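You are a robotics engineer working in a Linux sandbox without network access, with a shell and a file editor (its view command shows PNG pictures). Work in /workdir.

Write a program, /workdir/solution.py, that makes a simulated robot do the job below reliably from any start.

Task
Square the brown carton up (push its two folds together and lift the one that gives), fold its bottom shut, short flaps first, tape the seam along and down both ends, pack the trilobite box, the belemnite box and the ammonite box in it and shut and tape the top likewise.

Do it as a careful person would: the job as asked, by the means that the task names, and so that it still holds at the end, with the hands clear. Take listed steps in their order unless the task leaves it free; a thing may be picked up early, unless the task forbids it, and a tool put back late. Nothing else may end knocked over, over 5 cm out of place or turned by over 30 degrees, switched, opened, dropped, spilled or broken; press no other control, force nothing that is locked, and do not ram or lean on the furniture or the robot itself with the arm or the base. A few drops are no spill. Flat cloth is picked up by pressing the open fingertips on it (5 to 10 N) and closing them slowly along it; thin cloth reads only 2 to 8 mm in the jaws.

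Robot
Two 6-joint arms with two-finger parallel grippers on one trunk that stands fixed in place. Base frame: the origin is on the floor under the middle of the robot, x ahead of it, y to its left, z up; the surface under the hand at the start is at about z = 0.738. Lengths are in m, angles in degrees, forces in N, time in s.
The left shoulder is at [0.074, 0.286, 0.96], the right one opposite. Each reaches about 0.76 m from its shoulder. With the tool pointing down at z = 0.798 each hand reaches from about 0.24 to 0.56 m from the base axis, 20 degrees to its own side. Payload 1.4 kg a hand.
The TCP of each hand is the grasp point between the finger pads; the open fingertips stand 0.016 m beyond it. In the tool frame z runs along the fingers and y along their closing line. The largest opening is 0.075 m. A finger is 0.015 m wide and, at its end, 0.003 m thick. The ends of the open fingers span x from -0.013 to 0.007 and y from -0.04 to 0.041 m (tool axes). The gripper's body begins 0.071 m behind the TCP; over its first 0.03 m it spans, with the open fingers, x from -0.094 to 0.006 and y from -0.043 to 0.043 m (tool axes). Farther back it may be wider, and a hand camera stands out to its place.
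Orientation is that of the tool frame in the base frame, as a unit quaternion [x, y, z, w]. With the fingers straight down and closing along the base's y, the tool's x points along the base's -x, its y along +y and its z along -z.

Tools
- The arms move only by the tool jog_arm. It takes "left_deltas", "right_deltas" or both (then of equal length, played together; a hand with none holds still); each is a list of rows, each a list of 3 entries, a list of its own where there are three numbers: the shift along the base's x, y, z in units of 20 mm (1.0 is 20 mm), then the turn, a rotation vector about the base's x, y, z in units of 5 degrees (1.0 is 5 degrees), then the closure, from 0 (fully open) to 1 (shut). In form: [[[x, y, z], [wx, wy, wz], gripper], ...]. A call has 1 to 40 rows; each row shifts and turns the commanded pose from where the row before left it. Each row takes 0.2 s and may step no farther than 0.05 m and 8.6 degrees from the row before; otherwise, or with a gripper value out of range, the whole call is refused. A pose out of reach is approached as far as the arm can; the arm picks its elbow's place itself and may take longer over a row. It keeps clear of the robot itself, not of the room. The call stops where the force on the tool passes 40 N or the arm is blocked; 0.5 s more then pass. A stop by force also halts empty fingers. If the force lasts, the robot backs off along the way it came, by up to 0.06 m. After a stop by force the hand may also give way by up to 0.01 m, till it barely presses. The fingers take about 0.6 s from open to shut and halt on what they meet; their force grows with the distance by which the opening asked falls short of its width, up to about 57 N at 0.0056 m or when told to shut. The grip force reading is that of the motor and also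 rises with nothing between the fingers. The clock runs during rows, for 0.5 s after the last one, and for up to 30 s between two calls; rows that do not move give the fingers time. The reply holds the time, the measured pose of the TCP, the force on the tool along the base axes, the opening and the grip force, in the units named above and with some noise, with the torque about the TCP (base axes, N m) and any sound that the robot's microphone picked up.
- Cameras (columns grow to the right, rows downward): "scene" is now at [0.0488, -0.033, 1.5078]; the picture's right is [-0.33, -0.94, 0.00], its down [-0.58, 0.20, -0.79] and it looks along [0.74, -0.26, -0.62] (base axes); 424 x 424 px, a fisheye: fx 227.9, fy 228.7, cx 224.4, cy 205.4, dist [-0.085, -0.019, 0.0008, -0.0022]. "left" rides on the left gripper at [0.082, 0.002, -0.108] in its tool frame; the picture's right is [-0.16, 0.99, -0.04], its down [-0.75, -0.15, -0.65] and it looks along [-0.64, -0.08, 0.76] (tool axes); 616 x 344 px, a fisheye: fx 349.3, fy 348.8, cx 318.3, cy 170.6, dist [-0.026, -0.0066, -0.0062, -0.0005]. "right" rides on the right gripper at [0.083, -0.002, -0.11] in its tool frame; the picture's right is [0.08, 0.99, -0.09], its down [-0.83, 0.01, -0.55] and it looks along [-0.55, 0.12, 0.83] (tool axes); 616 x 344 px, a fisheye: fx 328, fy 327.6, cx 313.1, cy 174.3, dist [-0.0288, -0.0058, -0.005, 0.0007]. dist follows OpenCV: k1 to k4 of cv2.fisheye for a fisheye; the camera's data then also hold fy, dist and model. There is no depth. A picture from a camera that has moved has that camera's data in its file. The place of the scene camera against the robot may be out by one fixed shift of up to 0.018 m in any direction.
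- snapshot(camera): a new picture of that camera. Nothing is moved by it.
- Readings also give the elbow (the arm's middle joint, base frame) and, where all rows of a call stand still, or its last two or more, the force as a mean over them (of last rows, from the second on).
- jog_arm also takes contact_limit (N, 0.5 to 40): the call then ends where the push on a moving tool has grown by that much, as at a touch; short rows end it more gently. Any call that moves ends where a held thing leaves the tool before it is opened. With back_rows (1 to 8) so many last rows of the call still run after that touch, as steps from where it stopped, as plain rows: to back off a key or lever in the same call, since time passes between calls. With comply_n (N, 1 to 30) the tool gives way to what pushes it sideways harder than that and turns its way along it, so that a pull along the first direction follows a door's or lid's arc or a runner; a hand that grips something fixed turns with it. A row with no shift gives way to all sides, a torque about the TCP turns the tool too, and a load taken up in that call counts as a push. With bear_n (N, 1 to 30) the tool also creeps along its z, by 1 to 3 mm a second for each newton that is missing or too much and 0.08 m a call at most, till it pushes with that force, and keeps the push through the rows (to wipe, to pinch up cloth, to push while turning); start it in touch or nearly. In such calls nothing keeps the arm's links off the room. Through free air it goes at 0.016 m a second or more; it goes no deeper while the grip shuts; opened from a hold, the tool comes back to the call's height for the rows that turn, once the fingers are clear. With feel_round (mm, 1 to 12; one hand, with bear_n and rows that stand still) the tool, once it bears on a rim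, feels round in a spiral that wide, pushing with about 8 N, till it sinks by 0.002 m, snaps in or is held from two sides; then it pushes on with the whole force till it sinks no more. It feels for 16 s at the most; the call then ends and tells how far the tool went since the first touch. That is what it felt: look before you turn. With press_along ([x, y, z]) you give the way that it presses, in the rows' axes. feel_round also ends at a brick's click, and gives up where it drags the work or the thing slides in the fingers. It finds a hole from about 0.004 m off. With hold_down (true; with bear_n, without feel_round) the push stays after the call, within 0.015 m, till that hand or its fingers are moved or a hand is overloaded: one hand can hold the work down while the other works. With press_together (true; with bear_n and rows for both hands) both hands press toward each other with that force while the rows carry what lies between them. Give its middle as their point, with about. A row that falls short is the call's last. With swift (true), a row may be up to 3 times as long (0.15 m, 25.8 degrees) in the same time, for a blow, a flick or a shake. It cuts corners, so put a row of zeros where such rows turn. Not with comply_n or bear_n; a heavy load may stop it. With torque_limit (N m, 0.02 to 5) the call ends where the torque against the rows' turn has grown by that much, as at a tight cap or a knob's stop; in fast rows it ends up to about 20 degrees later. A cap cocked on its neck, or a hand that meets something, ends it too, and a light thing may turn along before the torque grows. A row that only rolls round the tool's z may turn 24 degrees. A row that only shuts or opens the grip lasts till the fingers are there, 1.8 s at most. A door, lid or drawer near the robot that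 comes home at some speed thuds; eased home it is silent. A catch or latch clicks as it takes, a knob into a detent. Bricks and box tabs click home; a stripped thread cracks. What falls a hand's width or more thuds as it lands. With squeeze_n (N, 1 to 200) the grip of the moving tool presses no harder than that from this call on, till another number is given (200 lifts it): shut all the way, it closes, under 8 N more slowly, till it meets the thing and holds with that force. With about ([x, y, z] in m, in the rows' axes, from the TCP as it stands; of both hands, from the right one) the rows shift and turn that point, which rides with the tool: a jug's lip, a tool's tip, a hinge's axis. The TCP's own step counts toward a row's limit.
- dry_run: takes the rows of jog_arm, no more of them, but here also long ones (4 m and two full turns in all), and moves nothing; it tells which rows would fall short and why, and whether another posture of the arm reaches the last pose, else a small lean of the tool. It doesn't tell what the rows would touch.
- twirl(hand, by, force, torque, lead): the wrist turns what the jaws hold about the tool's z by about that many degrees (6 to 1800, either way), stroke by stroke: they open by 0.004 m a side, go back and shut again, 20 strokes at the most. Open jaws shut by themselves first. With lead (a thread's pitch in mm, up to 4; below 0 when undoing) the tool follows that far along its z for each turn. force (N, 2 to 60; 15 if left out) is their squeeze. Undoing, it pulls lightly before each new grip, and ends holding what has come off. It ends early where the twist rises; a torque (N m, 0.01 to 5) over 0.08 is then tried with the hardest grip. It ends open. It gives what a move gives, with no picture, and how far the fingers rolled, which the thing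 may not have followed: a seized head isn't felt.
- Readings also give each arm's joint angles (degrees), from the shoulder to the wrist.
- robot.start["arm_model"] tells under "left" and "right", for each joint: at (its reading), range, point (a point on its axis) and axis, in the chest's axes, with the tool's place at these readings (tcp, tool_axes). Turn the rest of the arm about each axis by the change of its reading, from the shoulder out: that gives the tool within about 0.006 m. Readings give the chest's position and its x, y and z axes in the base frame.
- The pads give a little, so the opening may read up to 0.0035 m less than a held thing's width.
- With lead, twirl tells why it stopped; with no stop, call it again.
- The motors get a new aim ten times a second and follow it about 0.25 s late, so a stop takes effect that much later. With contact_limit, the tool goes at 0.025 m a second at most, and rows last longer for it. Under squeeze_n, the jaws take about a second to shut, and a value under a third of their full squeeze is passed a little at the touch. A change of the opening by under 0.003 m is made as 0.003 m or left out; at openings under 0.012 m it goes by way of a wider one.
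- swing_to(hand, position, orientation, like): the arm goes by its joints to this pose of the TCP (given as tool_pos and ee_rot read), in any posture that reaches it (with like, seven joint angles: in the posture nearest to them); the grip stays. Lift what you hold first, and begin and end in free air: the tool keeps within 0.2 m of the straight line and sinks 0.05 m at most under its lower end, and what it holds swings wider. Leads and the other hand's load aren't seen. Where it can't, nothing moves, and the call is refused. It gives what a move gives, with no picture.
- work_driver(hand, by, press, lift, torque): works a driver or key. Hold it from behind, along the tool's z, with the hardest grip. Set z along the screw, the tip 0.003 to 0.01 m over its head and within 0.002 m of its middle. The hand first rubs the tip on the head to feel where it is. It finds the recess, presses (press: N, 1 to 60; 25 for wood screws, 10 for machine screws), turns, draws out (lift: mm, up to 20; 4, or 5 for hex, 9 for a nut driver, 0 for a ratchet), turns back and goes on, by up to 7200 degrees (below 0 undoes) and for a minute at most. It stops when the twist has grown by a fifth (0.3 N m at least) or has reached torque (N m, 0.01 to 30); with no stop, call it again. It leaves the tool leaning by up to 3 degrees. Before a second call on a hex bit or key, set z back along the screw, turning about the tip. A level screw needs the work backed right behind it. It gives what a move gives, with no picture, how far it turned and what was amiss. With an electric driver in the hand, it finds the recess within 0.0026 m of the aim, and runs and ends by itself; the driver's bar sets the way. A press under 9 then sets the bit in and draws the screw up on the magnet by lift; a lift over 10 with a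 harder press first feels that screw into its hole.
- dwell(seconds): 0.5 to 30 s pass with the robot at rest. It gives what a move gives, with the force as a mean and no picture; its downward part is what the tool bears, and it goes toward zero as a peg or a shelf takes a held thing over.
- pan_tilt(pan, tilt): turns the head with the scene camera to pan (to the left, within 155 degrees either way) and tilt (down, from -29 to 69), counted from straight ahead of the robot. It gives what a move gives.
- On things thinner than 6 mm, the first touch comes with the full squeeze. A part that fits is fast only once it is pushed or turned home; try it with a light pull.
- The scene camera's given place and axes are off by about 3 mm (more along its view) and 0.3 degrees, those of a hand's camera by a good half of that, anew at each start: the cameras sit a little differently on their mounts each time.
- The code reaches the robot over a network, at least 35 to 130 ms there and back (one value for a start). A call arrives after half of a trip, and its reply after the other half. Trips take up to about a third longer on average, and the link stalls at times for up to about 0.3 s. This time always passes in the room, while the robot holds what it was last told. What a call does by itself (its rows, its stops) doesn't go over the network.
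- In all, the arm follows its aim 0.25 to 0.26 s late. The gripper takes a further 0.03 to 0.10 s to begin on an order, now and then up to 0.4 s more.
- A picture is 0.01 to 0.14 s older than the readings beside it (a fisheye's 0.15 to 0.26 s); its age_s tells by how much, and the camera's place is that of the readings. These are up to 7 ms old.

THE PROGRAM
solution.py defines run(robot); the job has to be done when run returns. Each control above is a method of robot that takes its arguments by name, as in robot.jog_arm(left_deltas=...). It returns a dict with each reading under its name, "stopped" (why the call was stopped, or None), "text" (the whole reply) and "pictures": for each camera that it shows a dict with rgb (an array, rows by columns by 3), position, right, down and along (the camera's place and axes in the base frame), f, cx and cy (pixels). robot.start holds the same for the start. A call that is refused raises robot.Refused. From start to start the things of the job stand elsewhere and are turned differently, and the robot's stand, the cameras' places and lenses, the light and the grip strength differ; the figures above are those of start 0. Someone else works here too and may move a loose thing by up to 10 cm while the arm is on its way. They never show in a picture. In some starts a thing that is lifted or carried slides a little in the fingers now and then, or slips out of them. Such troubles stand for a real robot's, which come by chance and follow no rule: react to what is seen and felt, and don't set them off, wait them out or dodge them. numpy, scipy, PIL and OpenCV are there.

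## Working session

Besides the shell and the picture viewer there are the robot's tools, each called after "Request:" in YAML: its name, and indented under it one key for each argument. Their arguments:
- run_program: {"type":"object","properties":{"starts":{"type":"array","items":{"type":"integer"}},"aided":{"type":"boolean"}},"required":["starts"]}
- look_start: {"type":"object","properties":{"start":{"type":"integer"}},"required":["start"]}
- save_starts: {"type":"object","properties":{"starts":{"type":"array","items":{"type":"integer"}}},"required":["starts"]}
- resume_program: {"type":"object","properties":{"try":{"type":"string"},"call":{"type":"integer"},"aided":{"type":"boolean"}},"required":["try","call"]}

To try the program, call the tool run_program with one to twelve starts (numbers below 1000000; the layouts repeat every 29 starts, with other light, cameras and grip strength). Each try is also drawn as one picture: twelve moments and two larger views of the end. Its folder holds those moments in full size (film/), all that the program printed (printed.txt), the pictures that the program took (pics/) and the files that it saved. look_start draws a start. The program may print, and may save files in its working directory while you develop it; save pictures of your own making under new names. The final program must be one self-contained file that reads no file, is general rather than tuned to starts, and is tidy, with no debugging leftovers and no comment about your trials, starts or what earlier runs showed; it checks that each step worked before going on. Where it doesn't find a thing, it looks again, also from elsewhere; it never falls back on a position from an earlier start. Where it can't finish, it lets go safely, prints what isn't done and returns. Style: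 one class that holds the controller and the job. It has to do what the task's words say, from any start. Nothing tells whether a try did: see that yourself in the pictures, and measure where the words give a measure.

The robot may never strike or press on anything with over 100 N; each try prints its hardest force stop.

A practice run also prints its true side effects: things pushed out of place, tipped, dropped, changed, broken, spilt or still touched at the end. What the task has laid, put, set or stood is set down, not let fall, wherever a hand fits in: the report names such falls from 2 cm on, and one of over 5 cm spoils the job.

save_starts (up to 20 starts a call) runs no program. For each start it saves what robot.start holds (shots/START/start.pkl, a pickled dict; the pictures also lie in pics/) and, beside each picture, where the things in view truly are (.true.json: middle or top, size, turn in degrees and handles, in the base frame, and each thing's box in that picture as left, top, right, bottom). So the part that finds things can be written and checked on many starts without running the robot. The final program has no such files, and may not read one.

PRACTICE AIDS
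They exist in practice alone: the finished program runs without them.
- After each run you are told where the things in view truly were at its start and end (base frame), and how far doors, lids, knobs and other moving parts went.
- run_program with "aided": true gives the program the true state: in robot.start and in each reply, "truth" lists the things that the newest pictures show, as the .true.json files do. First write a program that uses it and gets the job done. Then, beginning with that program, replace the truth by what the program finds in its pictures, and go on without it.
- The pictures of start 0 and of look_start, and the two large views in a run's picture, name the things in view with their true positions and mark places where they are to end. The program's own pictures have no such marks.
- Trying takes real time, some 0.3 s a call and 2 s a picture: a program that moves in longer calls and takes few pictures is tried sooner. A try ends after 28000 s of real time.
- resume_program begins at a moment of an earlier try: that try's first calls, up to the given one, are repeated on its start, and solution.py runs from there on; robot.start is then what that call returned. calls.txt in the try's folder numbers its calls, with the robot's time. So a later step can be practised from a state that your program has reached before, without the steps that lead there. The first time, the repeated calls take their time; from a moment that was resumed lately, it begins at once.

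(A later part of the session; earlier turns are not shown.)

```bash
cd /workdir && cat src/a_head.py src/b_shapes.py
```

```text
import cv2
import numpy as np
from scipy.optimize import least_squares

# The arms: lengths in m, angles in degrees, torques in N m.
SIDE = {"left": -1.0, "right": 1.0}
MATE = {"left": "right", "right": "left"}
UPPER_ARM, FOREARM, WRIST = 0.264, np.array([0.245, 0.0, 0.06]), 0.074
HAND = np.array([0.044, 0.0, 0.1663])
JOINT_LOW = np.array([-120, -40, 28, -85, 8, -116.0])
JOINT_HIGH = np.array([120, 112, 170, 85, 172, 116.0])
COMPLIANCE = np.array([0.72, 0.72, 0.72, 5.7, 5.7, 5.7])
FLEX = np.array([0.0, 0.06, 0.15, 0.45, 0.9, 0.9])
FRICTION = np.array([0.45, 1.1, 0.75, 0.75, 0.8, 0.6])
TIP = np.array([-0.003, 0.0, 0.016])
TCP = np.zeros(3)
CAMERA = np.array([0.082, 0.0, -0.109])
OPENING = 0.075
X, Y, Z = np.eye(3)


def rot(axis, degrees):
    """Rotation matrix (or an array of them) about a coordinate axis."""
    c, s = np.cos(np.radians(degrees)), np.sin(np.radians(degrees))
    i = "xyz".index(axis)
    j, k = (i + 1) % 3, (i + 2) % 3
    m = np.zeros(np.shape(degrees) + (3, 3))
    m[..., i, i], m[..., j, j], m[..., k, k], m[..., j, k], m[..., k, j] = 1, c, c, -s, s
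    return m


DOWN = rot("y", 180)


def turn_by(vector):
    return cv2.Rodrigues(np.radians(np.asarray(vector, float)))[0]


def turn_of(matrix):
    return np.degrees(cv2.Rodrigues(matrix)[0].ravel())


def from_quaternion(q):
    length = np.linalg.norm(q[:3]) + 1e-12
    return turn_by(np.asarray(q[:3]) / length * np.degrees(2 * np.arctan2(length, q[3])))


def unit(v):
    return np.asarray(v, float) / np.linalg.norm(v, axis=-1, keepdims=True)


def wrap(degrees, period=360):
    return (degrees + period / 2) % period - period / 2


def heading(v):
    return np.degrees(np.arctan2(v[1], v[0]))


def shoulder(hand):
    return np.array([0.06, -0.3 * SIDE[hand], 0.96])


def inverse(hand, p, axes):
    """Joint angles for tool poses."""
    side, fore = SIDE[hand], np.linalg.norm(FOREARM)
    w = p - axes @ HAND - shoulder(hand)
    yaw = np.degrees(np.arctan2(w[..., 1], w[..., 0]))
    m = rot("z", -yaw) @ axes @ rot("y", -90)
    pitch = np.arctan2(-m[..., 2, 0], m[..., 0, 0])
    r = np.hypot(w[..., 0], w[..., 1]) - 0.02 - WRIST * np.cos(pitch)
    z = w[..., 2] + WRIST * np.sin(pitch)
    cosine = (r * r + z * z - UPPER_ARM ** 2 - fore ** 2) / (2 * UPPER_ARM * fore)
    bend = np.arccos(np.clip(cosine, -1, 1))
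    lift = np.degrees(np.arctan2(r, z) - np.arctan2(fore * np.sin(bend), UPPER_ARM + fore * np.cos(bend)))
    elbow = np.degrees(bend + np.arctan2(FOREARM[2], FOREARM[0]))
    return np.stack([side * yaw, lift, elbow, np.degrees(pitch) - lift - elbow + 90,
                     90 - side * np.degrees(np.arcsin(np.clip(m[..., 1, 0], -1, 1))),
                     side * np.degrees(np.arctan2(-m[..., 1, 2], m[..., 1, 1]))], -1)


def forward(hand, q):
    """Tool position and axes, with a point on each joint and its axis."""
    side = SIDE[hand]
    plane = rot("z", side * q[0])
    wrist = plane @ rot("y", q[1] + q[2] + q[3] - 90)
    axes = wrist @ rot("z", -side * (q[4] - 90)) @ rot("x", side * q[5]) @ rot("y", 90)
    points = np.cumsum([shoulder(hand), 0.02 * plane[:, 0], plane @ rot("y", q[1]) @ Z * UPPER_ARM,
                        plane @ rot("y", q[1] + q[2] - 90) @ FOREARM, WRIST * wrist[:, 0], TCP], 0)
    hinges = np.array([side * Z, plane[:, 1], plane[:, 1], plane[:, 1], -side * wrist[:, 2], side * axes[:, 2]])
    return points[-1] + axes @ HAND, axes, points, hinges


def joint_margin(q):
    return np.minimum(q - JOINT_LOW, JOINT_HIGH - q).min(-1)


# Balls (x, y, z, radius in mm, tool axes) that fill a finger and the rest of a hand.
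FINGER_BALLS = np.array([[-9, 1, 12, 3], [3, 1, 12, 3], [-22, 3, -5, 6], [1, 3, -5, 6], [-38, 7, -25, 10],
                         [-20, 7, -25, 10], [-2, 7, -25, 10], [-52, 11, -43, 13], [-28, 11, -43, 13],
                         [-4, 11, -43, 13], [-83, 12, -56, 12]]) / 1000
HAND_BALLS = np.array([[x, y, -76, 15] for x in (-81, -44, -7) for y in (-31, 0, 31)]
                      + [[-44, 0, z, 31] for z in (-110, -140, -170)]
                      + [[10, 0, -120, 12], [45, 0, -120, 12], [85, -8, -120, 21], [85, 8, -120, 21]]) / 1000
STAND = (np.array([0.0, 0.0, 0.828]), np.eye(3), np.array([0.175, 0.46, 0.028]))
POST = (np.array([0.0, 0.0, 1.2]), np.eye(3), np.array([0.07, 0.07, 0.36]))


def arm_balls(hand, p, axes, opening=0.0, cargo=()):
    """Centres and radii of balls that fill the hand and the forearm in these poses; the fingertips come first."""
    q = inverse(hand, p, axes)
    finger = FINGER_BALLS + [0, opening / 2, 0, 0]
    balls = np.vstack([np.stack([finger, finger * [1, -1, 1, 1]], 1).reshape(-1, 4), HAND_BALLS, *cargo])
    plane = rot("z", SIDE[hand] * q[..., 0])
    link = plane @ rot("y", q[..., 1:4].sum(-1) - 90)
    knuckle = p - axes @ HAND
    wrist = knuckle - WRIST * link[..., 0]
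    elbow = shoulder(hand) + 0.02 * plane[..., 0] + (plane @ rot("y", q[..., 1]))[..., 2] * UPPER_ARM
    arm = np.stack([knuckle + 0.06 * link[..., 2]] + [wrist + (elbow - wrist) * k for k in (0, 0.25, 0.5, 0.75, 1)], -2)
    return (np.concatenate([p[..., None, :] + balls[:, :3] @ np.swapaxes(axes, -1, -2), arm], -2),
            np.r_[balls[:, 3], [0.04] * 6])


def box_distance(points, box):
    centre, axes, half = box
    d = np.abs((points - centre) @ axes) - half
    return np.linalg.norm(np.maximum(d, 0), axis=-1) + np.minimum(d.max(-1), 0)


def grid(*ranges):
    return np.stack(np.meshgrid(*ranges, indexing="ij"), -1).reshape(-1, len(ranges))


# Small turns with their sizes, and a spread of the tool's orientations, from straight down to level.
TILTS, TILTED = map(np.array, zip(*[(turn_by(spin), np.linalg.norm(spin)) for spin in grid(*[range(-14, 15, 7)] * 3)]))
STANCES = np.array([rot("z", way) @ rot("y", lean) @ rot("z", roll - way) @ DOWN for lean in range(0, 91, 8)
                    for way in np.arange(0, 360, 360 / int(1 + 40 * np.sin(np.radians(lean))))
                    for roll in range(0, 360, 15)])


# The things. The carton's x runs along its short walls and its y along its long walls, from the middle of its foot.
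LONG, SHORT, WALL, FLAP, CARD = 0.2, 0.14, 0.091, 0.07, 0.0035
TUBE = WALL / 2 + FLAP + 0.001
UPENDED, UPRIGHT = WALL + FLAP + 0.001, WALL + CARD
FLAT = [(0.005 * Z, np.eye(3), np.array([TUBE - 0.001, (LONG + SHORT) / 2 - 0.002, 0.005]))]
FACES = {"left": Y, "right": -Y, "near": -X, "far": X}
CORNERS = np.array([[i, j, k] for i in (-1, 1) for j in (-1, 1) for k in (-1, 1)])
# The gun's x runs from its handle to its roller; z points up from its middle as it lies.
GUN_HEIGHT, GUN_WEIGHT = 0.029, 4.5
HANDLE, ROLL, ROLLER = np.array([[-0.092, -0.0175, 0], [0.034, 0.0075, 0], [0.141, -0.05, 0]])
GUN = [(HANDLE, np.eye(3), np.array([0.062, 0.011, 0.016])), (ROLLER, np.eye(3), np.array([0.011, 0.011, 0.027]))] + [
    (ROLL, rot("z", turn), np.array([0.052, 0.0215, 0.025])) for turn in (0, 45, 90, 135)]
GUN_BALLS = np.array([[x, -0.0175, 0, 0.017] for x in (-0.138, -0.11, -0.08, -0.05)]
                     + [[0.034 + x, 0.0075 + y, 0, 0.028] for x in (-0.024, 0.024) for y in (-0.024, 0.024)]
                     + [[0.14, y, z, 0.014] for y in (-0.05, -0.025) for z in (-0.014, 0.014)])
LEAFLET = [(np.array([0.1, 0, 0.095]), rot("y", 18), np.array([0.065, 0.21, 0.15]))]
BOARD = [(0.007 * Z, np.eye(3), np.array([0.062, 0.14, 0.007]))]
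TABLE = [(np.array([0.65, -0.2, -0.05]), np.eye(3), np.array([0.5, 1, 0.05]))]
# A box's place is the middle of its lid.
BOX_HEIGHT, BOARD_HEIGHT, BOX_WEIGHT = 0.036, 0.008, 1.1
BOX = [(-BOX_HEIGHT / 2 * Z, np.eye(3), np.array([0.04, 0.025, BOX_HEIGHT / 2]))]
SPECIMENS = {"trilobite": [-1, -0.1, 1.1], "belemnite": [-0.8, 1.1, -0.3], "ammonite": [2, -1, -1]}


def frame(place):
    """Origin and axes that belong to a place (x, y, z, heading)."""
    return np.array(place[:3], float), rot("z", place[3])


def at(place, *point):
    origin, axes = frame(place)
    return origin + np.squeeze(np.array(point, float)) @ axes.T


def at_all(places, points):
    return places[:, None, :3] + points @ rot("z", -places[:, 3])


def placed(place, boxes):
    origin, axes = frame(place)
    return [(origin + axes @ centre, axes @ own, half) for centre, own, half in boxes]


def slab(start, end, across, half_width, half_thickness=0.002):
    along = unit(end - start)
    return ((start + end) / 2, np.stack([across, along, np.cross(across, along)], 1),
            np.array([half_width, np.linalg.norm(end - start) / 2, half_thickness]))


def folds(angle):
    """The folds of the lying carton, opened so far: lower left, lower right, upper right, upper left."""
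    lower = np.array([[0, LONG / 2, CARD], [0, -LONG / 2, CARD]])
    return np.vstack([lower, lower[::-1] + SHORT * rot("x", -angle) @ -Y])


def lying_carton(angle):
    corners = folds(angle)
    return [slab(corners[i - 1], corners[i], X, TUBE - 0.001, CARD) for i in range(4)]


def flap_point(height, face, angle, radius, out=0.0):
    """A point of an upper flap, bent in so far, of the standing carton with its rim at this height."""
    normal, c, s = FACES[face], np.cos(np.radians(angle)), np.sin(np.radians(angle))
    hinge = normal * [SHORT / 2, LONG / 2, 0] + (height - CARD * abs(normal[1])) * Z
    return hinge + radius * (c * Z - s * normal) + out * (c * normal + s * Z)


def standing_carton(height, flaps):
    """Its four flaps, then its four walls."""
    tops, walls = [], []
    for (face, normal), angle in zip(FACES.items(), flaps):
        across, half = np.cross(Z, normal), (LONG if normal[0] else SHORT) / 2
        tops.append(slab(*(flap_point(height, face, angle, r, CARD / 2) for r in (0, FLAP)), across, half - 0.004))
        hinge = flap_point(height, face, 0, 0, CARD / 2)
        walls.append(slab(hinge * [1, 1, 0], hinge, across, half))
    return tops + walls


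def flat_outline():
    """Points on the outline of the flat carton's upper face, from its middle, and the outward normal at each."""
    middle, end = LONG / 2 - SHORT, -LONG / 2 - SHORT
    edges = [([-0.036, LONG / 2], [0.036, LONG / 2], Y), ([-0.039, end], [0.039, end], -Y)]
    for k in (-1, 1):
        edges += [([0.055 * k, LONG / 2 - CARD], [0.105 * k, LONG / 2 - CARD], Y),
                  ([0.055 * k, end + CARD], [0.108 * k, end + CARD], -Y),
                  ([(TUBE - CARD) * k, LONG / 2 - 0.012], [(TUBE - CARD) * k, middle + 0.012], k * X),
                  ([0.055 * k, middle + CARD], [0.105 * k, middle + CARD], -Y),
                  ([0.055 * k, middle - CARD], [0.105 * k, middle - CARD], Y),
                  ([TUBE * k, middle - 0.012], [TUBE * k, end + 0.012], k * X)]
    runs = [np.linspace(a, b, int(np.hypot(*np.subtract(a, b)) / 0.012) + 1) for a, b, _ in edges]
    points = np.vstack(runs)
    return (np.c_[points, np.interp(points[:, 1], [middle, LONG / 2], [2 * CARD + 0.005, 2 * CARD])] + SHORT / 2 * Y,
            np.vstack([[edge[2]] * len(run) for edge, run in zip(edges, runs)]))


def ring(centre, radius, count=10):
    return centre + radius * rot("z", np.arange(count) * 360 / count)[:, :, 0]


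def border(half_x, half_y, z=0.0, count=5):
    steps = np.linspace(-0.85, 0.85, count)
    return np.vstack([grid(steps * half_x, [-half_y, half_y], [z]), grid([-half_x, half_x], steps * half_y, [z])])



def apart(place, other):
    """About how far a thing's corners are from where they would be at another place."""
    return np.linalg.norm(np.r_[place[:2] - other[:2], wrap(place[3] - other[3], 180) / 700])


CELL = 0.005
MAP = grid(np.arange(170) * CELL + 0.05, np.arange(320) * CELL - 1.05, [0]).reshape(170, 320, 3)
```

```bash
cd /workdir && cat src/c_sight.py src/d_ways.py src/m_motion.py
```

```text
# Pictures. A view is a picture with its camera's place, axes and lens.
def view_of(picture):
    u, _, v = np.linalg.svd(np.array([picture[key] for key in ("right", "down", "along")], float).T)
    return {"rgb": np.asarray(picture["rgb"], np.float32), "position": np.array(picture["position"], float),
            "axes": u @ v, "focus": np.array([picture["f"], picture["fy"]]),
            "middle": np.array([picture["cx"], picture["cy"]]), "lens": np.r_[picture["dist"][::-1], 1]}


def project(view, points):
    q = (points - view["position"]) @ view["axes"]
    radius = np.hypot(q[..., 0], q[..., 1]) + 1e-9
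    angle = np.arctan2(radius, q[..., 2])
    bent = angle * np.polyval(view["lens"], np.minimum(angle, 1.2) ** 2)
    return q[..., :2] * (bent / radius)[..., None] * view["focus"] + view["middle"]


def ground(view, pixels, z):
    """Where the rays through these pixels reach the height z."""
    m = (pixels - view["middle"]) / view["focus"]
    angle = bent = np.linalg.norm(m, axis=-1, keepdims=True) + 1e-9
    for _ in range(8):
        angle = bent / np.polyval(view["lens"], np.minimum(angle, 1.2) ** 2)
    rays = np.concatenate([m * np.sin(angle) / bent, np.cos(angle)], -1) @ view["axes"].T
    return view["position"] + rays * ((z - view["position"][2]) / rays[..., 2])[..., None]


def sample(image, pixels):
    """An image's values at these pixels; 0 outside it."""
    flat = pixels.reshape(-1, 2).astype(np.float32)
    rows = np.resize(flat, (len(flat) // 512 + 1, 512, 2))
    values = cv2.remap(image.astype(np.float32), rows, None, cv2.INTER_LINEAR)
    return values.reshape(-1, *image.shape[2:])[:len(flat)].reshape(pixels.shape[:-1] + image.shape[2:])


def spread(image, size):
    return cv2.dilate(image.astype(np.float32), cv2.getStructuringElement(cv2.MORPH_ELLIPSE, (size, size)))


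def ramp(value, low, high):
    return np.clip((value - low) / (high - low), 0, 1)


def silhouette(view, boxes, corner=0, zoom=1, shape=None):
    mask = np.zeros(shape or view["rgb"].shape[:2], np.uint8)
    for outline in project(view, np.array([centre + (CORNERS * half) @ axes.T for centre, axes, half in boxes]).reshape(-1, 8, 3)):
        hull = cv2.convexHull(np.round(((outline - corner + 0.5) * zoom - 0.5) * 16).astype(np.int32))
        cv2.fillConvexPoly(mask, hull, 1, cv2.LINE_8, 4)
    return mask


def classify(view, table, brown):
    """Add to a view how much each pixel looks like felt, card, red plastic or paper, from 0 to 1."""
    rgb = view["rgb"] + 8
    spots = project(view, grid(np.arange(0.25, 0.62, 0.01), np.arange(-0.7, 0.3, 0.01), [table]))
    colours = sample(np.log(cv2.blur(rgb, (3, 3))), spots)[sample(view["clear"], spots) > 0.99]
    redness = colours @ [1.2, -1, 0]
    felt = np.median(colours[redness < np.percentile(redness, 40)], 0)
    for _ in range(3):
        off = colours - felt
        felt = np.median(colours[(np.ptp(off, axis=1) < 0.12) & (np.abs(off.mean(1)) < 0.4)], 0)
    tint = np.log(cv2.GaussianBlur(rgb, (0, 0), 0.6)) - felt
    red, blue, bright = tint[..., 0] - tint[..., 1], tint[..., 2] - tint[..., 1], tint.mean(-1)
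    warmth = rgb[..., 0] - 1.2 * np.exp(felt[0] - felt[2]) * rgb[..., 2]
    view["tint"] = tint
    view["felt"] = ramp(np.hypot(red, blue), 0.2, 0.1) * ramp(np.abs(bright), 0.7, 0.45)
    view["card"] = spread(ramp(red - blue, 0.6 * brown, 0.75 * brown), 3) * ramp(warmth / np.maximum(spread(warmth, 3), 5), 0.15, 0.85)
    view["red"] = ramp(red + 0.7 * blue, 0.35, 0.6)
    view["paper"] = ramp(bright, 0.35, 0.7)


def search(view, probes, places):
    """The place at which the probes (an image and points of the thing, each) read most, and its score, 1 at best."""
    readings = [sample(np.dstack([(2 * image - 1) * view["clear"], view["clear"]]), project(view, at_all(places, points))).mean(1)
                for image, points in probes]
    readings = np.array([reading[:, 0] / (0.15 + 0.85 * reading[:, 1]) for reading in readings])
    scores = (readings.mean(0) + readings.min(0)) / 2
    return places[scores.argmax()], scores.max()


def home_in(view, probes, places):
    for step in (0.008, 0.003, 0.001):
        place, score = search(view, probes, places)
        places = place + grid(*[np.arange(-2, 3) * step] * 2, [0], np.arange(-2, 3) * step * 400)
    return search(view, probes, places)


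def fit(view, weights, shape, start, steps):
    """The parameters whose shape covers most weight, and the mean weight that it covers."""
    cols, rows, width, height = cv2.boundingRect(spread(silhouette(view, shape(start)), 81).astype(np.uint8))
    window = cv2.resize(weights[rows:rows + height, cols:cols + width].astype(np.float32), None, fx=3, fy=3)

    def covered(parameters):
        return window[silhouette(view, shape(parameters), (cols, rows), 3, window.shape) > 0]

    best, moves = np.array(start, float), np.diag(steps)[np.nonzero(steps)]
    most = covered(best).sum()
    for scale in 0.5 ** np.arange(6):
        for _ in range(8):
            before = most
            for move in np.vstack([moves, -moves]) * scale:
                gain = covered(best + move).sum()
                if gain > most:
                    best, most = best + move, gain
            if most == before:
                break
    return best, most / (np.abs(covered(best)).sum() + 500)


def edge_pixels(view, image, points, normals, reach):
    """Where a bright face gives way to dark near these points of its outline, the way out there, and which show it."""
    pixels = project(view, points)
    out = unit(project(view, points + 0.002 * normals) - pixels)
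    offsets = np.arange(-reach - 4, reach + 4.1, 0.5)
    lines = pixels[:, None] + offsets[:, None] * out[:, None]
    light, clear = sample(cv2.GaussianBlur(image, (0, 0), 0.6), lines), sample(view["clear"], lines)
    light = np.maximum(light, 0.55 * light[:, :4].mean(1, keepdims=True))
    drop = (light[:, 4:-12] - light[:, 12:-4]) * clear[:, 14:-2] * np.linspace(1, 0.5, len(offsets) - 16)
    around = drop.argmax(1)[:, None] + np.arange(2, 15)
    profile = np.take_along_axis(light, around, 1)
    slope = np.maximum(-np.diff(profile), 0) ** 2 + 1e-6
    found = pixels + out * ((offsets[around[:, 1:]] - 0.25) * slope).sum(1, keepdims=True) / slope.sum(1, keepdims=True)
    return found, out, (np.take_along_axis(clear, around, 1).min(1) > 0.99) & (profile[:, -1] < 0.7 * profile[:, 0])


def resect(view, place, shown):
    """The camera's pose from the flat carton that lies at a place and seems to lie at another, and how firmly that fixes it."""
    points, normals = flat_outline()
    points, normals, turn = at(place, points), normals @ frame(place)[1].T, rot("z", place[3] - shown[3])
    position, axes = place[:3] + turn @ (view["position"] - shown[:3]), turn @ view["axes"]
    solid = cv2.medianBlur((view["card"] * 255).astype(np.uint8), 15).astype(np.float32)

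    def moved(by):
        return dict(view, position=position + by[:3] / 1000, axes=turn_by(by[3:6]) @ axes)

    def misfit(by):
        return np.r_[by / [30, 30, 30, 5, 5, 5, 0.5], ((project(moved(by), points[seen]) - pixels[seen]) * out[seen]).sum(1) + by[6]]

    change = np.zeros(7)
    for reach in (24, 24, 8, 4, 2):
        pixels, out, seen = edge_pixels(moved(change), solid if reach > 4 else view["rgb"][..., 0], points, normals, reach)
        result = least_squares(misfit, change, loss="soft_l1", f_scale=reach / 4, max_nfev=15)
        change = result.x
    if (np.abs(result.fun[7:]) < 0.8).sum() < max(35, 0.85 * seen.sum()):
        return None
    doubt = np.linalg.inv(result.jac.T @ result.jac)[:6, :6] + np.diag([1.2] * 3 + [0.25] * 3) ** 2
    return moved(change)["position"], moved(change)["axes"], np.linalg.inv(np.linalg.cholesky(doubt))


def labels(view, centre, reach, step):
    """The white labels that lie at the height of this centre and near it: place, length and tint of each one's frame."""
    span = np.arange(-reach, reach, step)
    pixels = project(view, centre + grid(span, span, [0])).reshape(len(span), -1, 2)
    light = sample(view["rgb"].min(-1), pixels)
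    closing = np.ones((int(0.007 / step) | 1,) * 2)
    white = cv2.morphologyEx(light, cv2.MORPH_CLOSE, closing)
    white = cv2.morphologyEx(white, cv2.MORPH_OPEN, cv2.getStructuringElement(cv2.MORPH_ELLIPSE, (int(0.012 / step) | 1,) * 2))
    white = (white > 0.76 * spread(white, int(0.024 / step) | 1)) & (white > 90)
    found = []
    for contour in cv2.findContours(white.astype(np.uint8), cv2.RETR_LIST, cv2.CHAIN_APPROX_NONE)[0]:
        m = cv2.moments(contour)
        if m["m00"] * step ** 2 < 0.0008:
            continue
        spreads, ways = np.linalg.eigh(np.array([[m["mu02"], m["mu11"]], [m["mu11"], m["mu20"]]]) / m["m00"])
        width, length = (np.sqrt(12 * spreads) + 1) * step
        if 0.045 < length < 0.08 and 1.3 < length / width < 2.6 and m["m00"] > 0.9 * 12 * np.sqrt(spreads.prod()):
            middle = centre + np.array([m["m01"], m["m10"], 0]) / m["m00"] * step - [reach, reach, 0]
            place = np.r_[middle, wrap(heading(ways[:, 1]), 180)]
            lid, label = (np.median(sample(view["rgb"] + 8, project(view, at(place, border(length / 2 + d, width / 2 + d)))), 0)
                          for d in (0.006, -0.005))
            found.append((place, length, np.log(lid / label) - np.log(lid / label).mean()))
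    return found


# Ways to hold and to press. The best place for the work, which both hands reach well (x, y, heading):
IDEAL = np.array([0.44, -0.12, 0, 5])
# Where two fingertips squeeze the carton in each of its states: half its size along x and y, height, force.
HUGS = {"flat": (TUBE - 0.001, (LONG + SHORT) / 2, 0.005, 4), "lying": (0, LONG / 2 + CARD, 0.06, 3),
        "tube": (SHORT / 2 + CARD, LONG / 2 + CARD, 0.09, 3), "tray": (SHORT / 2 + CARD, LONG / 2 + CARD, 0.11, 3.5),
        "upright": (SHORT / 2 + CARD, LONG / 2 + CARD, 0.07, 6)}
# A squeezing hand's twist, pitch, lean and roll, and the share of the carton's turn that it leaves out.
SQUEEZES = np.vstack([grid(range(-45, 46, 15), [0], (27, 38, 50, 62), range(0, 360, 45), (0, 0.5)),
                      grid(range(-30, 31, 30), (-45, -25, 25), (27, 42), range(0, 360, 90), (0, 0.5))])
# The tool's axes and its TCP in the gun's frame.
GRIPS = {"carrying": (rot("y", -12) @ DOWN, np.array([-0.062, -0.0175, -0.005])),
         "taping": (rot("y", -5) @ DOWN @ rot("z", 180), np.array([-0.045, -0.0175, -0.005]))}
# The flanks of the shut fingers that press on a flap's edge (normal and point), and the fingertips' corner.
FLANKS = [(np.array([-0.777, 0, 0.629]), np.array([-0.025, 0, 0.001]))] + [
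    (np.array([0, 0.94 * k, 0.34]), np.array([-0.01, 0.009 * k, -0.003])) for k in (1, -1)]
CORNER = np.array([-0.012, 0, 0.016])
# Holds on a box (tilt, lean, half turn, offset along it), as the tool's axes and its fingertips' place in the box's frame.
HOLDS = grid((-24, -12, 0, 12, 24), (-48, -36, -28, -22, -11, 0, 11, 22, 28, 36, 48), (0, 180), (-0.012, 0, 0.012))
HOLD_AXES = rot("x", HOLDS[:, 0]) @ rot("y", HOLDS[:, 1]) @ rot("z", HOLDS[:, 2]) @ DOWN
HOLD_TIPS = HOLDS[:, 3:] * X - 0.019 * Z
# The boxes' places in the carton, and the hand's sideways tilt at each.
SLOTS = {"trilobite": (0, -0.052, 0), "belemnite": (0.032, 0.05, -14), "ammonite": (-0.03, 0.05, 14)}


def squeeze_axes(side, twist, pitch, lean, roll=0):
    return rot("z", twist) @ rot("y", pitch) @ rot("x", side * lean) @ rot("z", roll) @ DOWN


def least(places, cost):
    return places[np.argmin(cost)]


def lack(value, wanted):
    return np.maximum(wanted - value, 0)


class Trouble(Exception):
    """A step could not be done."""


class Packer:
    def __init__(self, robot):
        self.robot = robot
        self.reading = robot.start
        self.offset = {hand: np.zeros(6) for hand in SIDE}
        self.shift = {hand: np.zeros(3) for hand in SIDE}
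        self.load = {hand: (0.0, TCP) for hand in SIDE}
        self.closure = {hand: 0.0 for hand in SIDE}
        self.cargo = {hand: () for hand in SIDE}
        self.bracket = {hand: np.zeros(3) for hand in SIDE}
        self.obstacles = {"stand": [STAND, POST]}
        self.sight, self.table, self.brown = np.zeros(3), 0.74, 0.35
        self.carton = self.shape = self.grasp = self.gun = self.felt = self.backdrop = None
        self.spot = self.parking = self.gun_home = None
        self.boxes = {}
        self.sent, self.goal, self.slack, self.aim = {}, {}, {}, {}
        for hand in SIDE:
            self.resync(hand)

    # ------------------------------------------------------------------ motion

    def call(self, name, **arguments):
        reply = getattr(self.robot, name)(**arguments)
        if "left_tool_pos" in reply:
            self.reading = reply
        return reply

    def joints(self, hand):
        return np.delete(np.array(self.reading[hand + "_joint angles"], float), 2)

    def width(self, hand):
        return self.reading[hand + "_grip_width"]

    def torques(self, hand, q, push=TCP, point=TIP):
        """Joint torques from the arm's own weight, and from its load and its push at a point of the tool."""
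        p, axes, points, hinges = forward(hand, q)
        centres = np.array([points[1:3].mean(0), points[2:4].mean(0), points[4], points[4] + 0.035 * axes[:, 2],
                            p + axes @ [-0.04, 0, -0.09]])
        weights = np.triu(np.ones((6, 6)))[:, 1:] * [12.8, 9.8, 4.4, 3.4, 7.4]
        own = np.cross(weights @ centres - weights.sum(1)[:, None] * points, -Z)
        weight, centre = self.load[hand]
        outer = np.cross(p + axes @ centre - points, -weight * Z) - np.cross(p + axes @ point - points, push)
        return (own * hinges).sum(1), (outer * hinges).sum(1)

    def true_pose(self, hand, q):
        p, axes = forward(hand, q + self.offset[hand] + FLEX * sum(self.torques(hand, q)))[:2]
        return p + self.shift[hand], axes

    def pose(self, hand, point=TCP):
        """Where a point of the tool truly is, and the tool's axes."""
        p, axes = self.true_pose(hand, self.joints(hand))
        return p + axes @ point, axes

    def aimed(self, hand, point=TCP):
        p, axes = self.aim[hand][:2]
        return p + axes @ point, axes

    def resync(self, hand):
        self.sent[hand] = np.array(self.reading[hand + "_tool_pos"]), from_quaternion(self.reading[hand + "_ee_rot"])
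        self.goal[hand], self.slack[hand] = self.joints(hand), np.zeros(6)
        self.aim[hand] = (*self.pose(hand), np.zeros(3), TIP)

    def margin(self, hand, p, axes, point=TCP):
        """Degrees left to the nearest joint limit in these poses."""
        return joint_margin(inverse(hand, p - axes @ point - self.shift[hand], axes) - self.offset[hand])

    def balls(self, hand, p, axes, opening):
        centres, radii = arm_balls(hand, p - self.shift[hand], axes, opening, self.cargo[hand])
        return centres + self.shift[hand], radii

    def gaps(self, hand, p, axes, opening=0.0, other=False, touch=(), **instead):
        """Room between the arm in these poses and the obstacles, of which the fingertips may touch some, and the other arm."""
        centres, radii = self.balls(hand, p, axes, opening)
        worth = np.clip(0.12 / np.linalg.norm(centres - (p + axes @ TIP)[..., None, :], axis=-1), 1, 3)
        room = {}
        for name, boxes in {**self.obstacles, **instead}.items():
            if boxes:
                gaps = (np.min([box_distance(centres, box) for box in boxes], 0) - radii) * worth
                room[name] = gaps[..., 8 * (name in touch):].min(-1)
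        if other:
            theirs, sizes = self.balls(MATE[hand], *other[:2], self.width(MATE[hand]))
            apart = (centres ** 2).sum(-1)[..., None] - 2 * centres @ theirs.T + (theirs ** 2).sum(-1)
            room["arm"] = (np.sqrt(np.abs(apart)) - radii[:, None] - sizes).min((-1, -2))
        return room

    def ease(self, hand, p, axes, point=TIP, touch=("table", "carton"), **more):
        """How comfortable poses are: below 0 they can't be taken, at 1 there is room to spare."""
        p = p - axes @ point
        axes = np.broadcast_to(axes, p.shape + (3,))
        ease = np.minimum(self.margin(hand, p, axes) / 15, 1)
        able = ease > -0.5
        if able.any():
            room = np.min(list(self.gaps(hand, p[able], axes[able], touch=touch, **more).values()), 0)
            ease[able] = np.minimum(ease[able], room / 0.025)
        ease[~able] -= 5
        return ease

    def stance(self, hand, positions, liked, point=TIP, **more):
        """The tool axes, near those that are liked, in which all these positions are easiest; and that ease."""
        ease = self.ease(hand, np.array(positions)[:, None], TILTS @ liked, point, **more).min(0)
        best = np.argmax(np.minimum(ease, 0.25 + ease / 4) - TILTED / 70)
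        return TILTS[best] @ liked, ease[best]

    def wanted_joints(self, hand, aim):
        """The readings that belong to an aim, and how far the motors give under its forces."""
        q = inverse(hand, aim[0] - self.shift[hand], aim[1])
        own, outer = self.torques(hand, q, *aim[2:])
        return q - self.offset[hand] - FLEX * (own + outer), COMPLIANCE * outer

    def route(self, hand, p, axes, other):
        """Aims that lead to a pose by evenly turning joints, in a bow that clears the obstacles."""
        q0, q1 = (inverse(hand, end[0] - self.shift[hand], end[1]) for end in (self.aim[hand], (p, axes)))
        t = np.linspace(0, np.pi, 25)[:, None]
        plain, turns = map(np.array, zip(*[forward(hand, q)[:2] for q in q0 + (q1 - q0) * (1 - np.cos(t)) / 2]))
        inward, options = unit((shoulder(hand) - plain) * [1, 1, 0]), []
        opening = max(self.width(hand), (1 - self.closure[hand]) * OPENING)
        for rise, back in ((0, 0), (0.03, 0), (0.06, 0), (0.1, 0), (0.06, 0.05), (0.15, 0), (0.15, 0.06), (0.22, 0), (0.22, 0.1)):
            path = plain + self.shift[hand] + np.sin(t) * (rise * Z + back * inward)
            room = np.array([*self.gaps(hand, path, turns, opening, other).values(), self.margin(hand, path, turns) / 200])
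            options.append(((np.minimum(room[:, [0, -1]].min(1), 0.035) - room.min(1)).max(), path))
            if options[-1][0] < 0.005:
                break
        path = min(options, key=lambda option: option[0])[1]
        q = inverse(hand, path - self.shift[hand], turns)
        spins = [np.linalg.norm(turn_of(b @ a.T)) for a, b in zip(turns, turns[1:])]
        rows = np.max([np.linalg.norm(np.diff(path, axis=0), axis=1) * 175, spins, np.abs(np.diff(q, axis=0)).max(1)], 0)
        rows = np.r_[0, np.cumsum(rows)] / (5 if self.load[hand][0] else 6.7)
        t = np.linspace(0, 1, int(rows[-1]) + 3)[1:]
        q = np.transpose([np.interp((t - np.sin(2 * np.pi * t) / 25) * rows[-1], rows, joint) for joint in q.T])
        return [(p + self.shift[hand], axes, TCP, TIP) for p, axes in (forward(hand, row)[:2] for row in q)]

    def command(self, hand, aim):
        """The pose to send for an aim: past it by what the joints give and by their friction."""
        q, give = self.wanted_joints(hand, aim)
        goal = q - give
        change = goal - self.goal[hand]
        self.slack[hand] += np.minimum(np.abs(change) / 0.25, 1) * (np.sign(change) * FRICTION - self.slack[hand])
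        self.goal[hand], self.aim[hand] = goal, aim
        return forward(hand, np.clip(goal + self.slack[hand], JOINT_LOW, JOINT_HIGH))[:2]

    def play(self, paths, **options):
        """Run the hands' aims together; False if the robot stopped short."""
        rows = {hand: [] for hand in paths}
        for i in range(max(map(len, paths.values()))):
            steps = {}
            for hand, path in paths.items():
                p, axes = self.command(hand, path[min(i, len(path) - 1)])
                steps[hand] = (p - self.sent[hand][0]) / 0.02, turn_of(axes @ self.sent[hand][1].T) / 5
                self.sent[hand] = p, axes
            parts = int(max(max(np.linalg.norm(d) / 2.45, np.linalg.norm(w) / 1.69) for d, w in steps.values())) + 1
            for hand, (d, w) in steps.items():
                rows[hand] += [[(d / parts).tolist(), (w / parts).tolist(), float(self.closure[hand])]] * parts
        for i in range(0, len(rows[hand]), 40):
            reply = self.call("jog_arm", **{hand + "_deltas": rows[hand][i:i + 40] for hand in paths}, **options)
            if reply["stopped"] or any("out of reach" in key for key in reply):
                for hand in paths:
                    self.resync(hand)
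                return False
        return True

    def sweep(self, stops, point=TIP, step=0.03, turn=6.0, **options):
        """Lead a point of each hand's tool straight through its (position, axes[, push]) stops, the hands in step."""
        paths = {hand: [self.aim[hand]] for hand in stops}
        for together in zip(*stops.values()):
            starts = [(p + axes @ point, axes, push) for p, axes, push, _ in (path[-1] for path in paths.values())]
            legs = np.array([[stop[0] - p, turn_of(stop[1] @ axes.T), (stop[2] if len(stop) > 2 else TCP) - push]
                             for stop, (p, axes, push) in zip(together, starts)])
            count = int((np.linalg.norm(legs, axis=-1) / [step, turn, 3]).max() - 1e-6) + 1
            for t in np.arange(1, count + 1) / count:
                for path, (p, axes, push), (shift, spin, more) in zip(paths.values(), starts, legs * t):
                    axes = turn_by(spin) @ axes
                    path.append((p + shift - axes @ point, axes, push + more, point))
        return self.play({hand: path[1:] for hand, path in paths.items()}, **options)

    def move(self, hand, *stops, **options):
        return self.sweep({hand: stops}, **options)

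    def nudge(self, hand, by, push=TCP, point=TIP, **options):
        p, axes = self.aimed(hand, point)
        return self.move(hand, (p + by, axes, push), point=point, **options)

    def travel(self, goals, point=TIP, pause=0):
        """Take a point of each hand's tool through free air to a position, with these axes."""
        for _ in range(2):
            paths = {hand: self.route(hand, p - axes @ point, axes, len(goals) == 1 and self.aim[MATE[hand]])
                     for hand, (p, axes) in goals.items()}
            if self.play({hand: path + path[-1:] * pause for hand, path in paths.items()}):
                return
            for hand in goals:
                self.nudge(hand, 0.04 * Z)
        raise Trouble("the arm's way is blocked")

    def rest(self, *hands, out=35):
        """Take hands to the side, out of the scene camera's way."""
        self.travel({hand: (shoulder(hand) + rot("z", -out * SIDE[hand]) @ [0.27, 0, 0.03],
                            rot("z", -out * SIDE[hand]) @ rot("y", -15) @ DOWN) for hand in hands})

    def jaws(self, hand, opening, **options):
        self.closure[hand] = float(np.clip(1 - opening / OPENING, 0, 1))
        self.play({hand: [self.aim[hand]]}, **options)

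    def miss(self, hand, point=TIP):
        return self.pose(hand, point)[0] - self.aimed(hand, point)[0]

    def settle(self, *hands, point=TIP, within=0.0015, tries=3):
        """Work off what friction leaves between aim and pose, in free air."""
        for _ in range(tries):
            late = [hand for hand in hands if np.linalg.norm(self.miss(hand, point)) > within]
            if not late:
                return
            for hand in late:
                error = self.wanted_joints(hand, self.aim[hand])[0] - self.joints(hand)
                slack = self.slack[hand]
                onward = np.where(error * slack > 0, slack + error * [1, 1, 1, 0.6, 0.6, 0.6], np.sign(error) * FRICTION * 0.8)
                self.slack[hand] = np.where(np.abs(error) > [0.1, 0.1, 0.12, 0.2, 0.2, 0.4], np.clip(onward, -3, 3), slack)
            self.play({hand: [self.aim[hand]] for hand in late})
```

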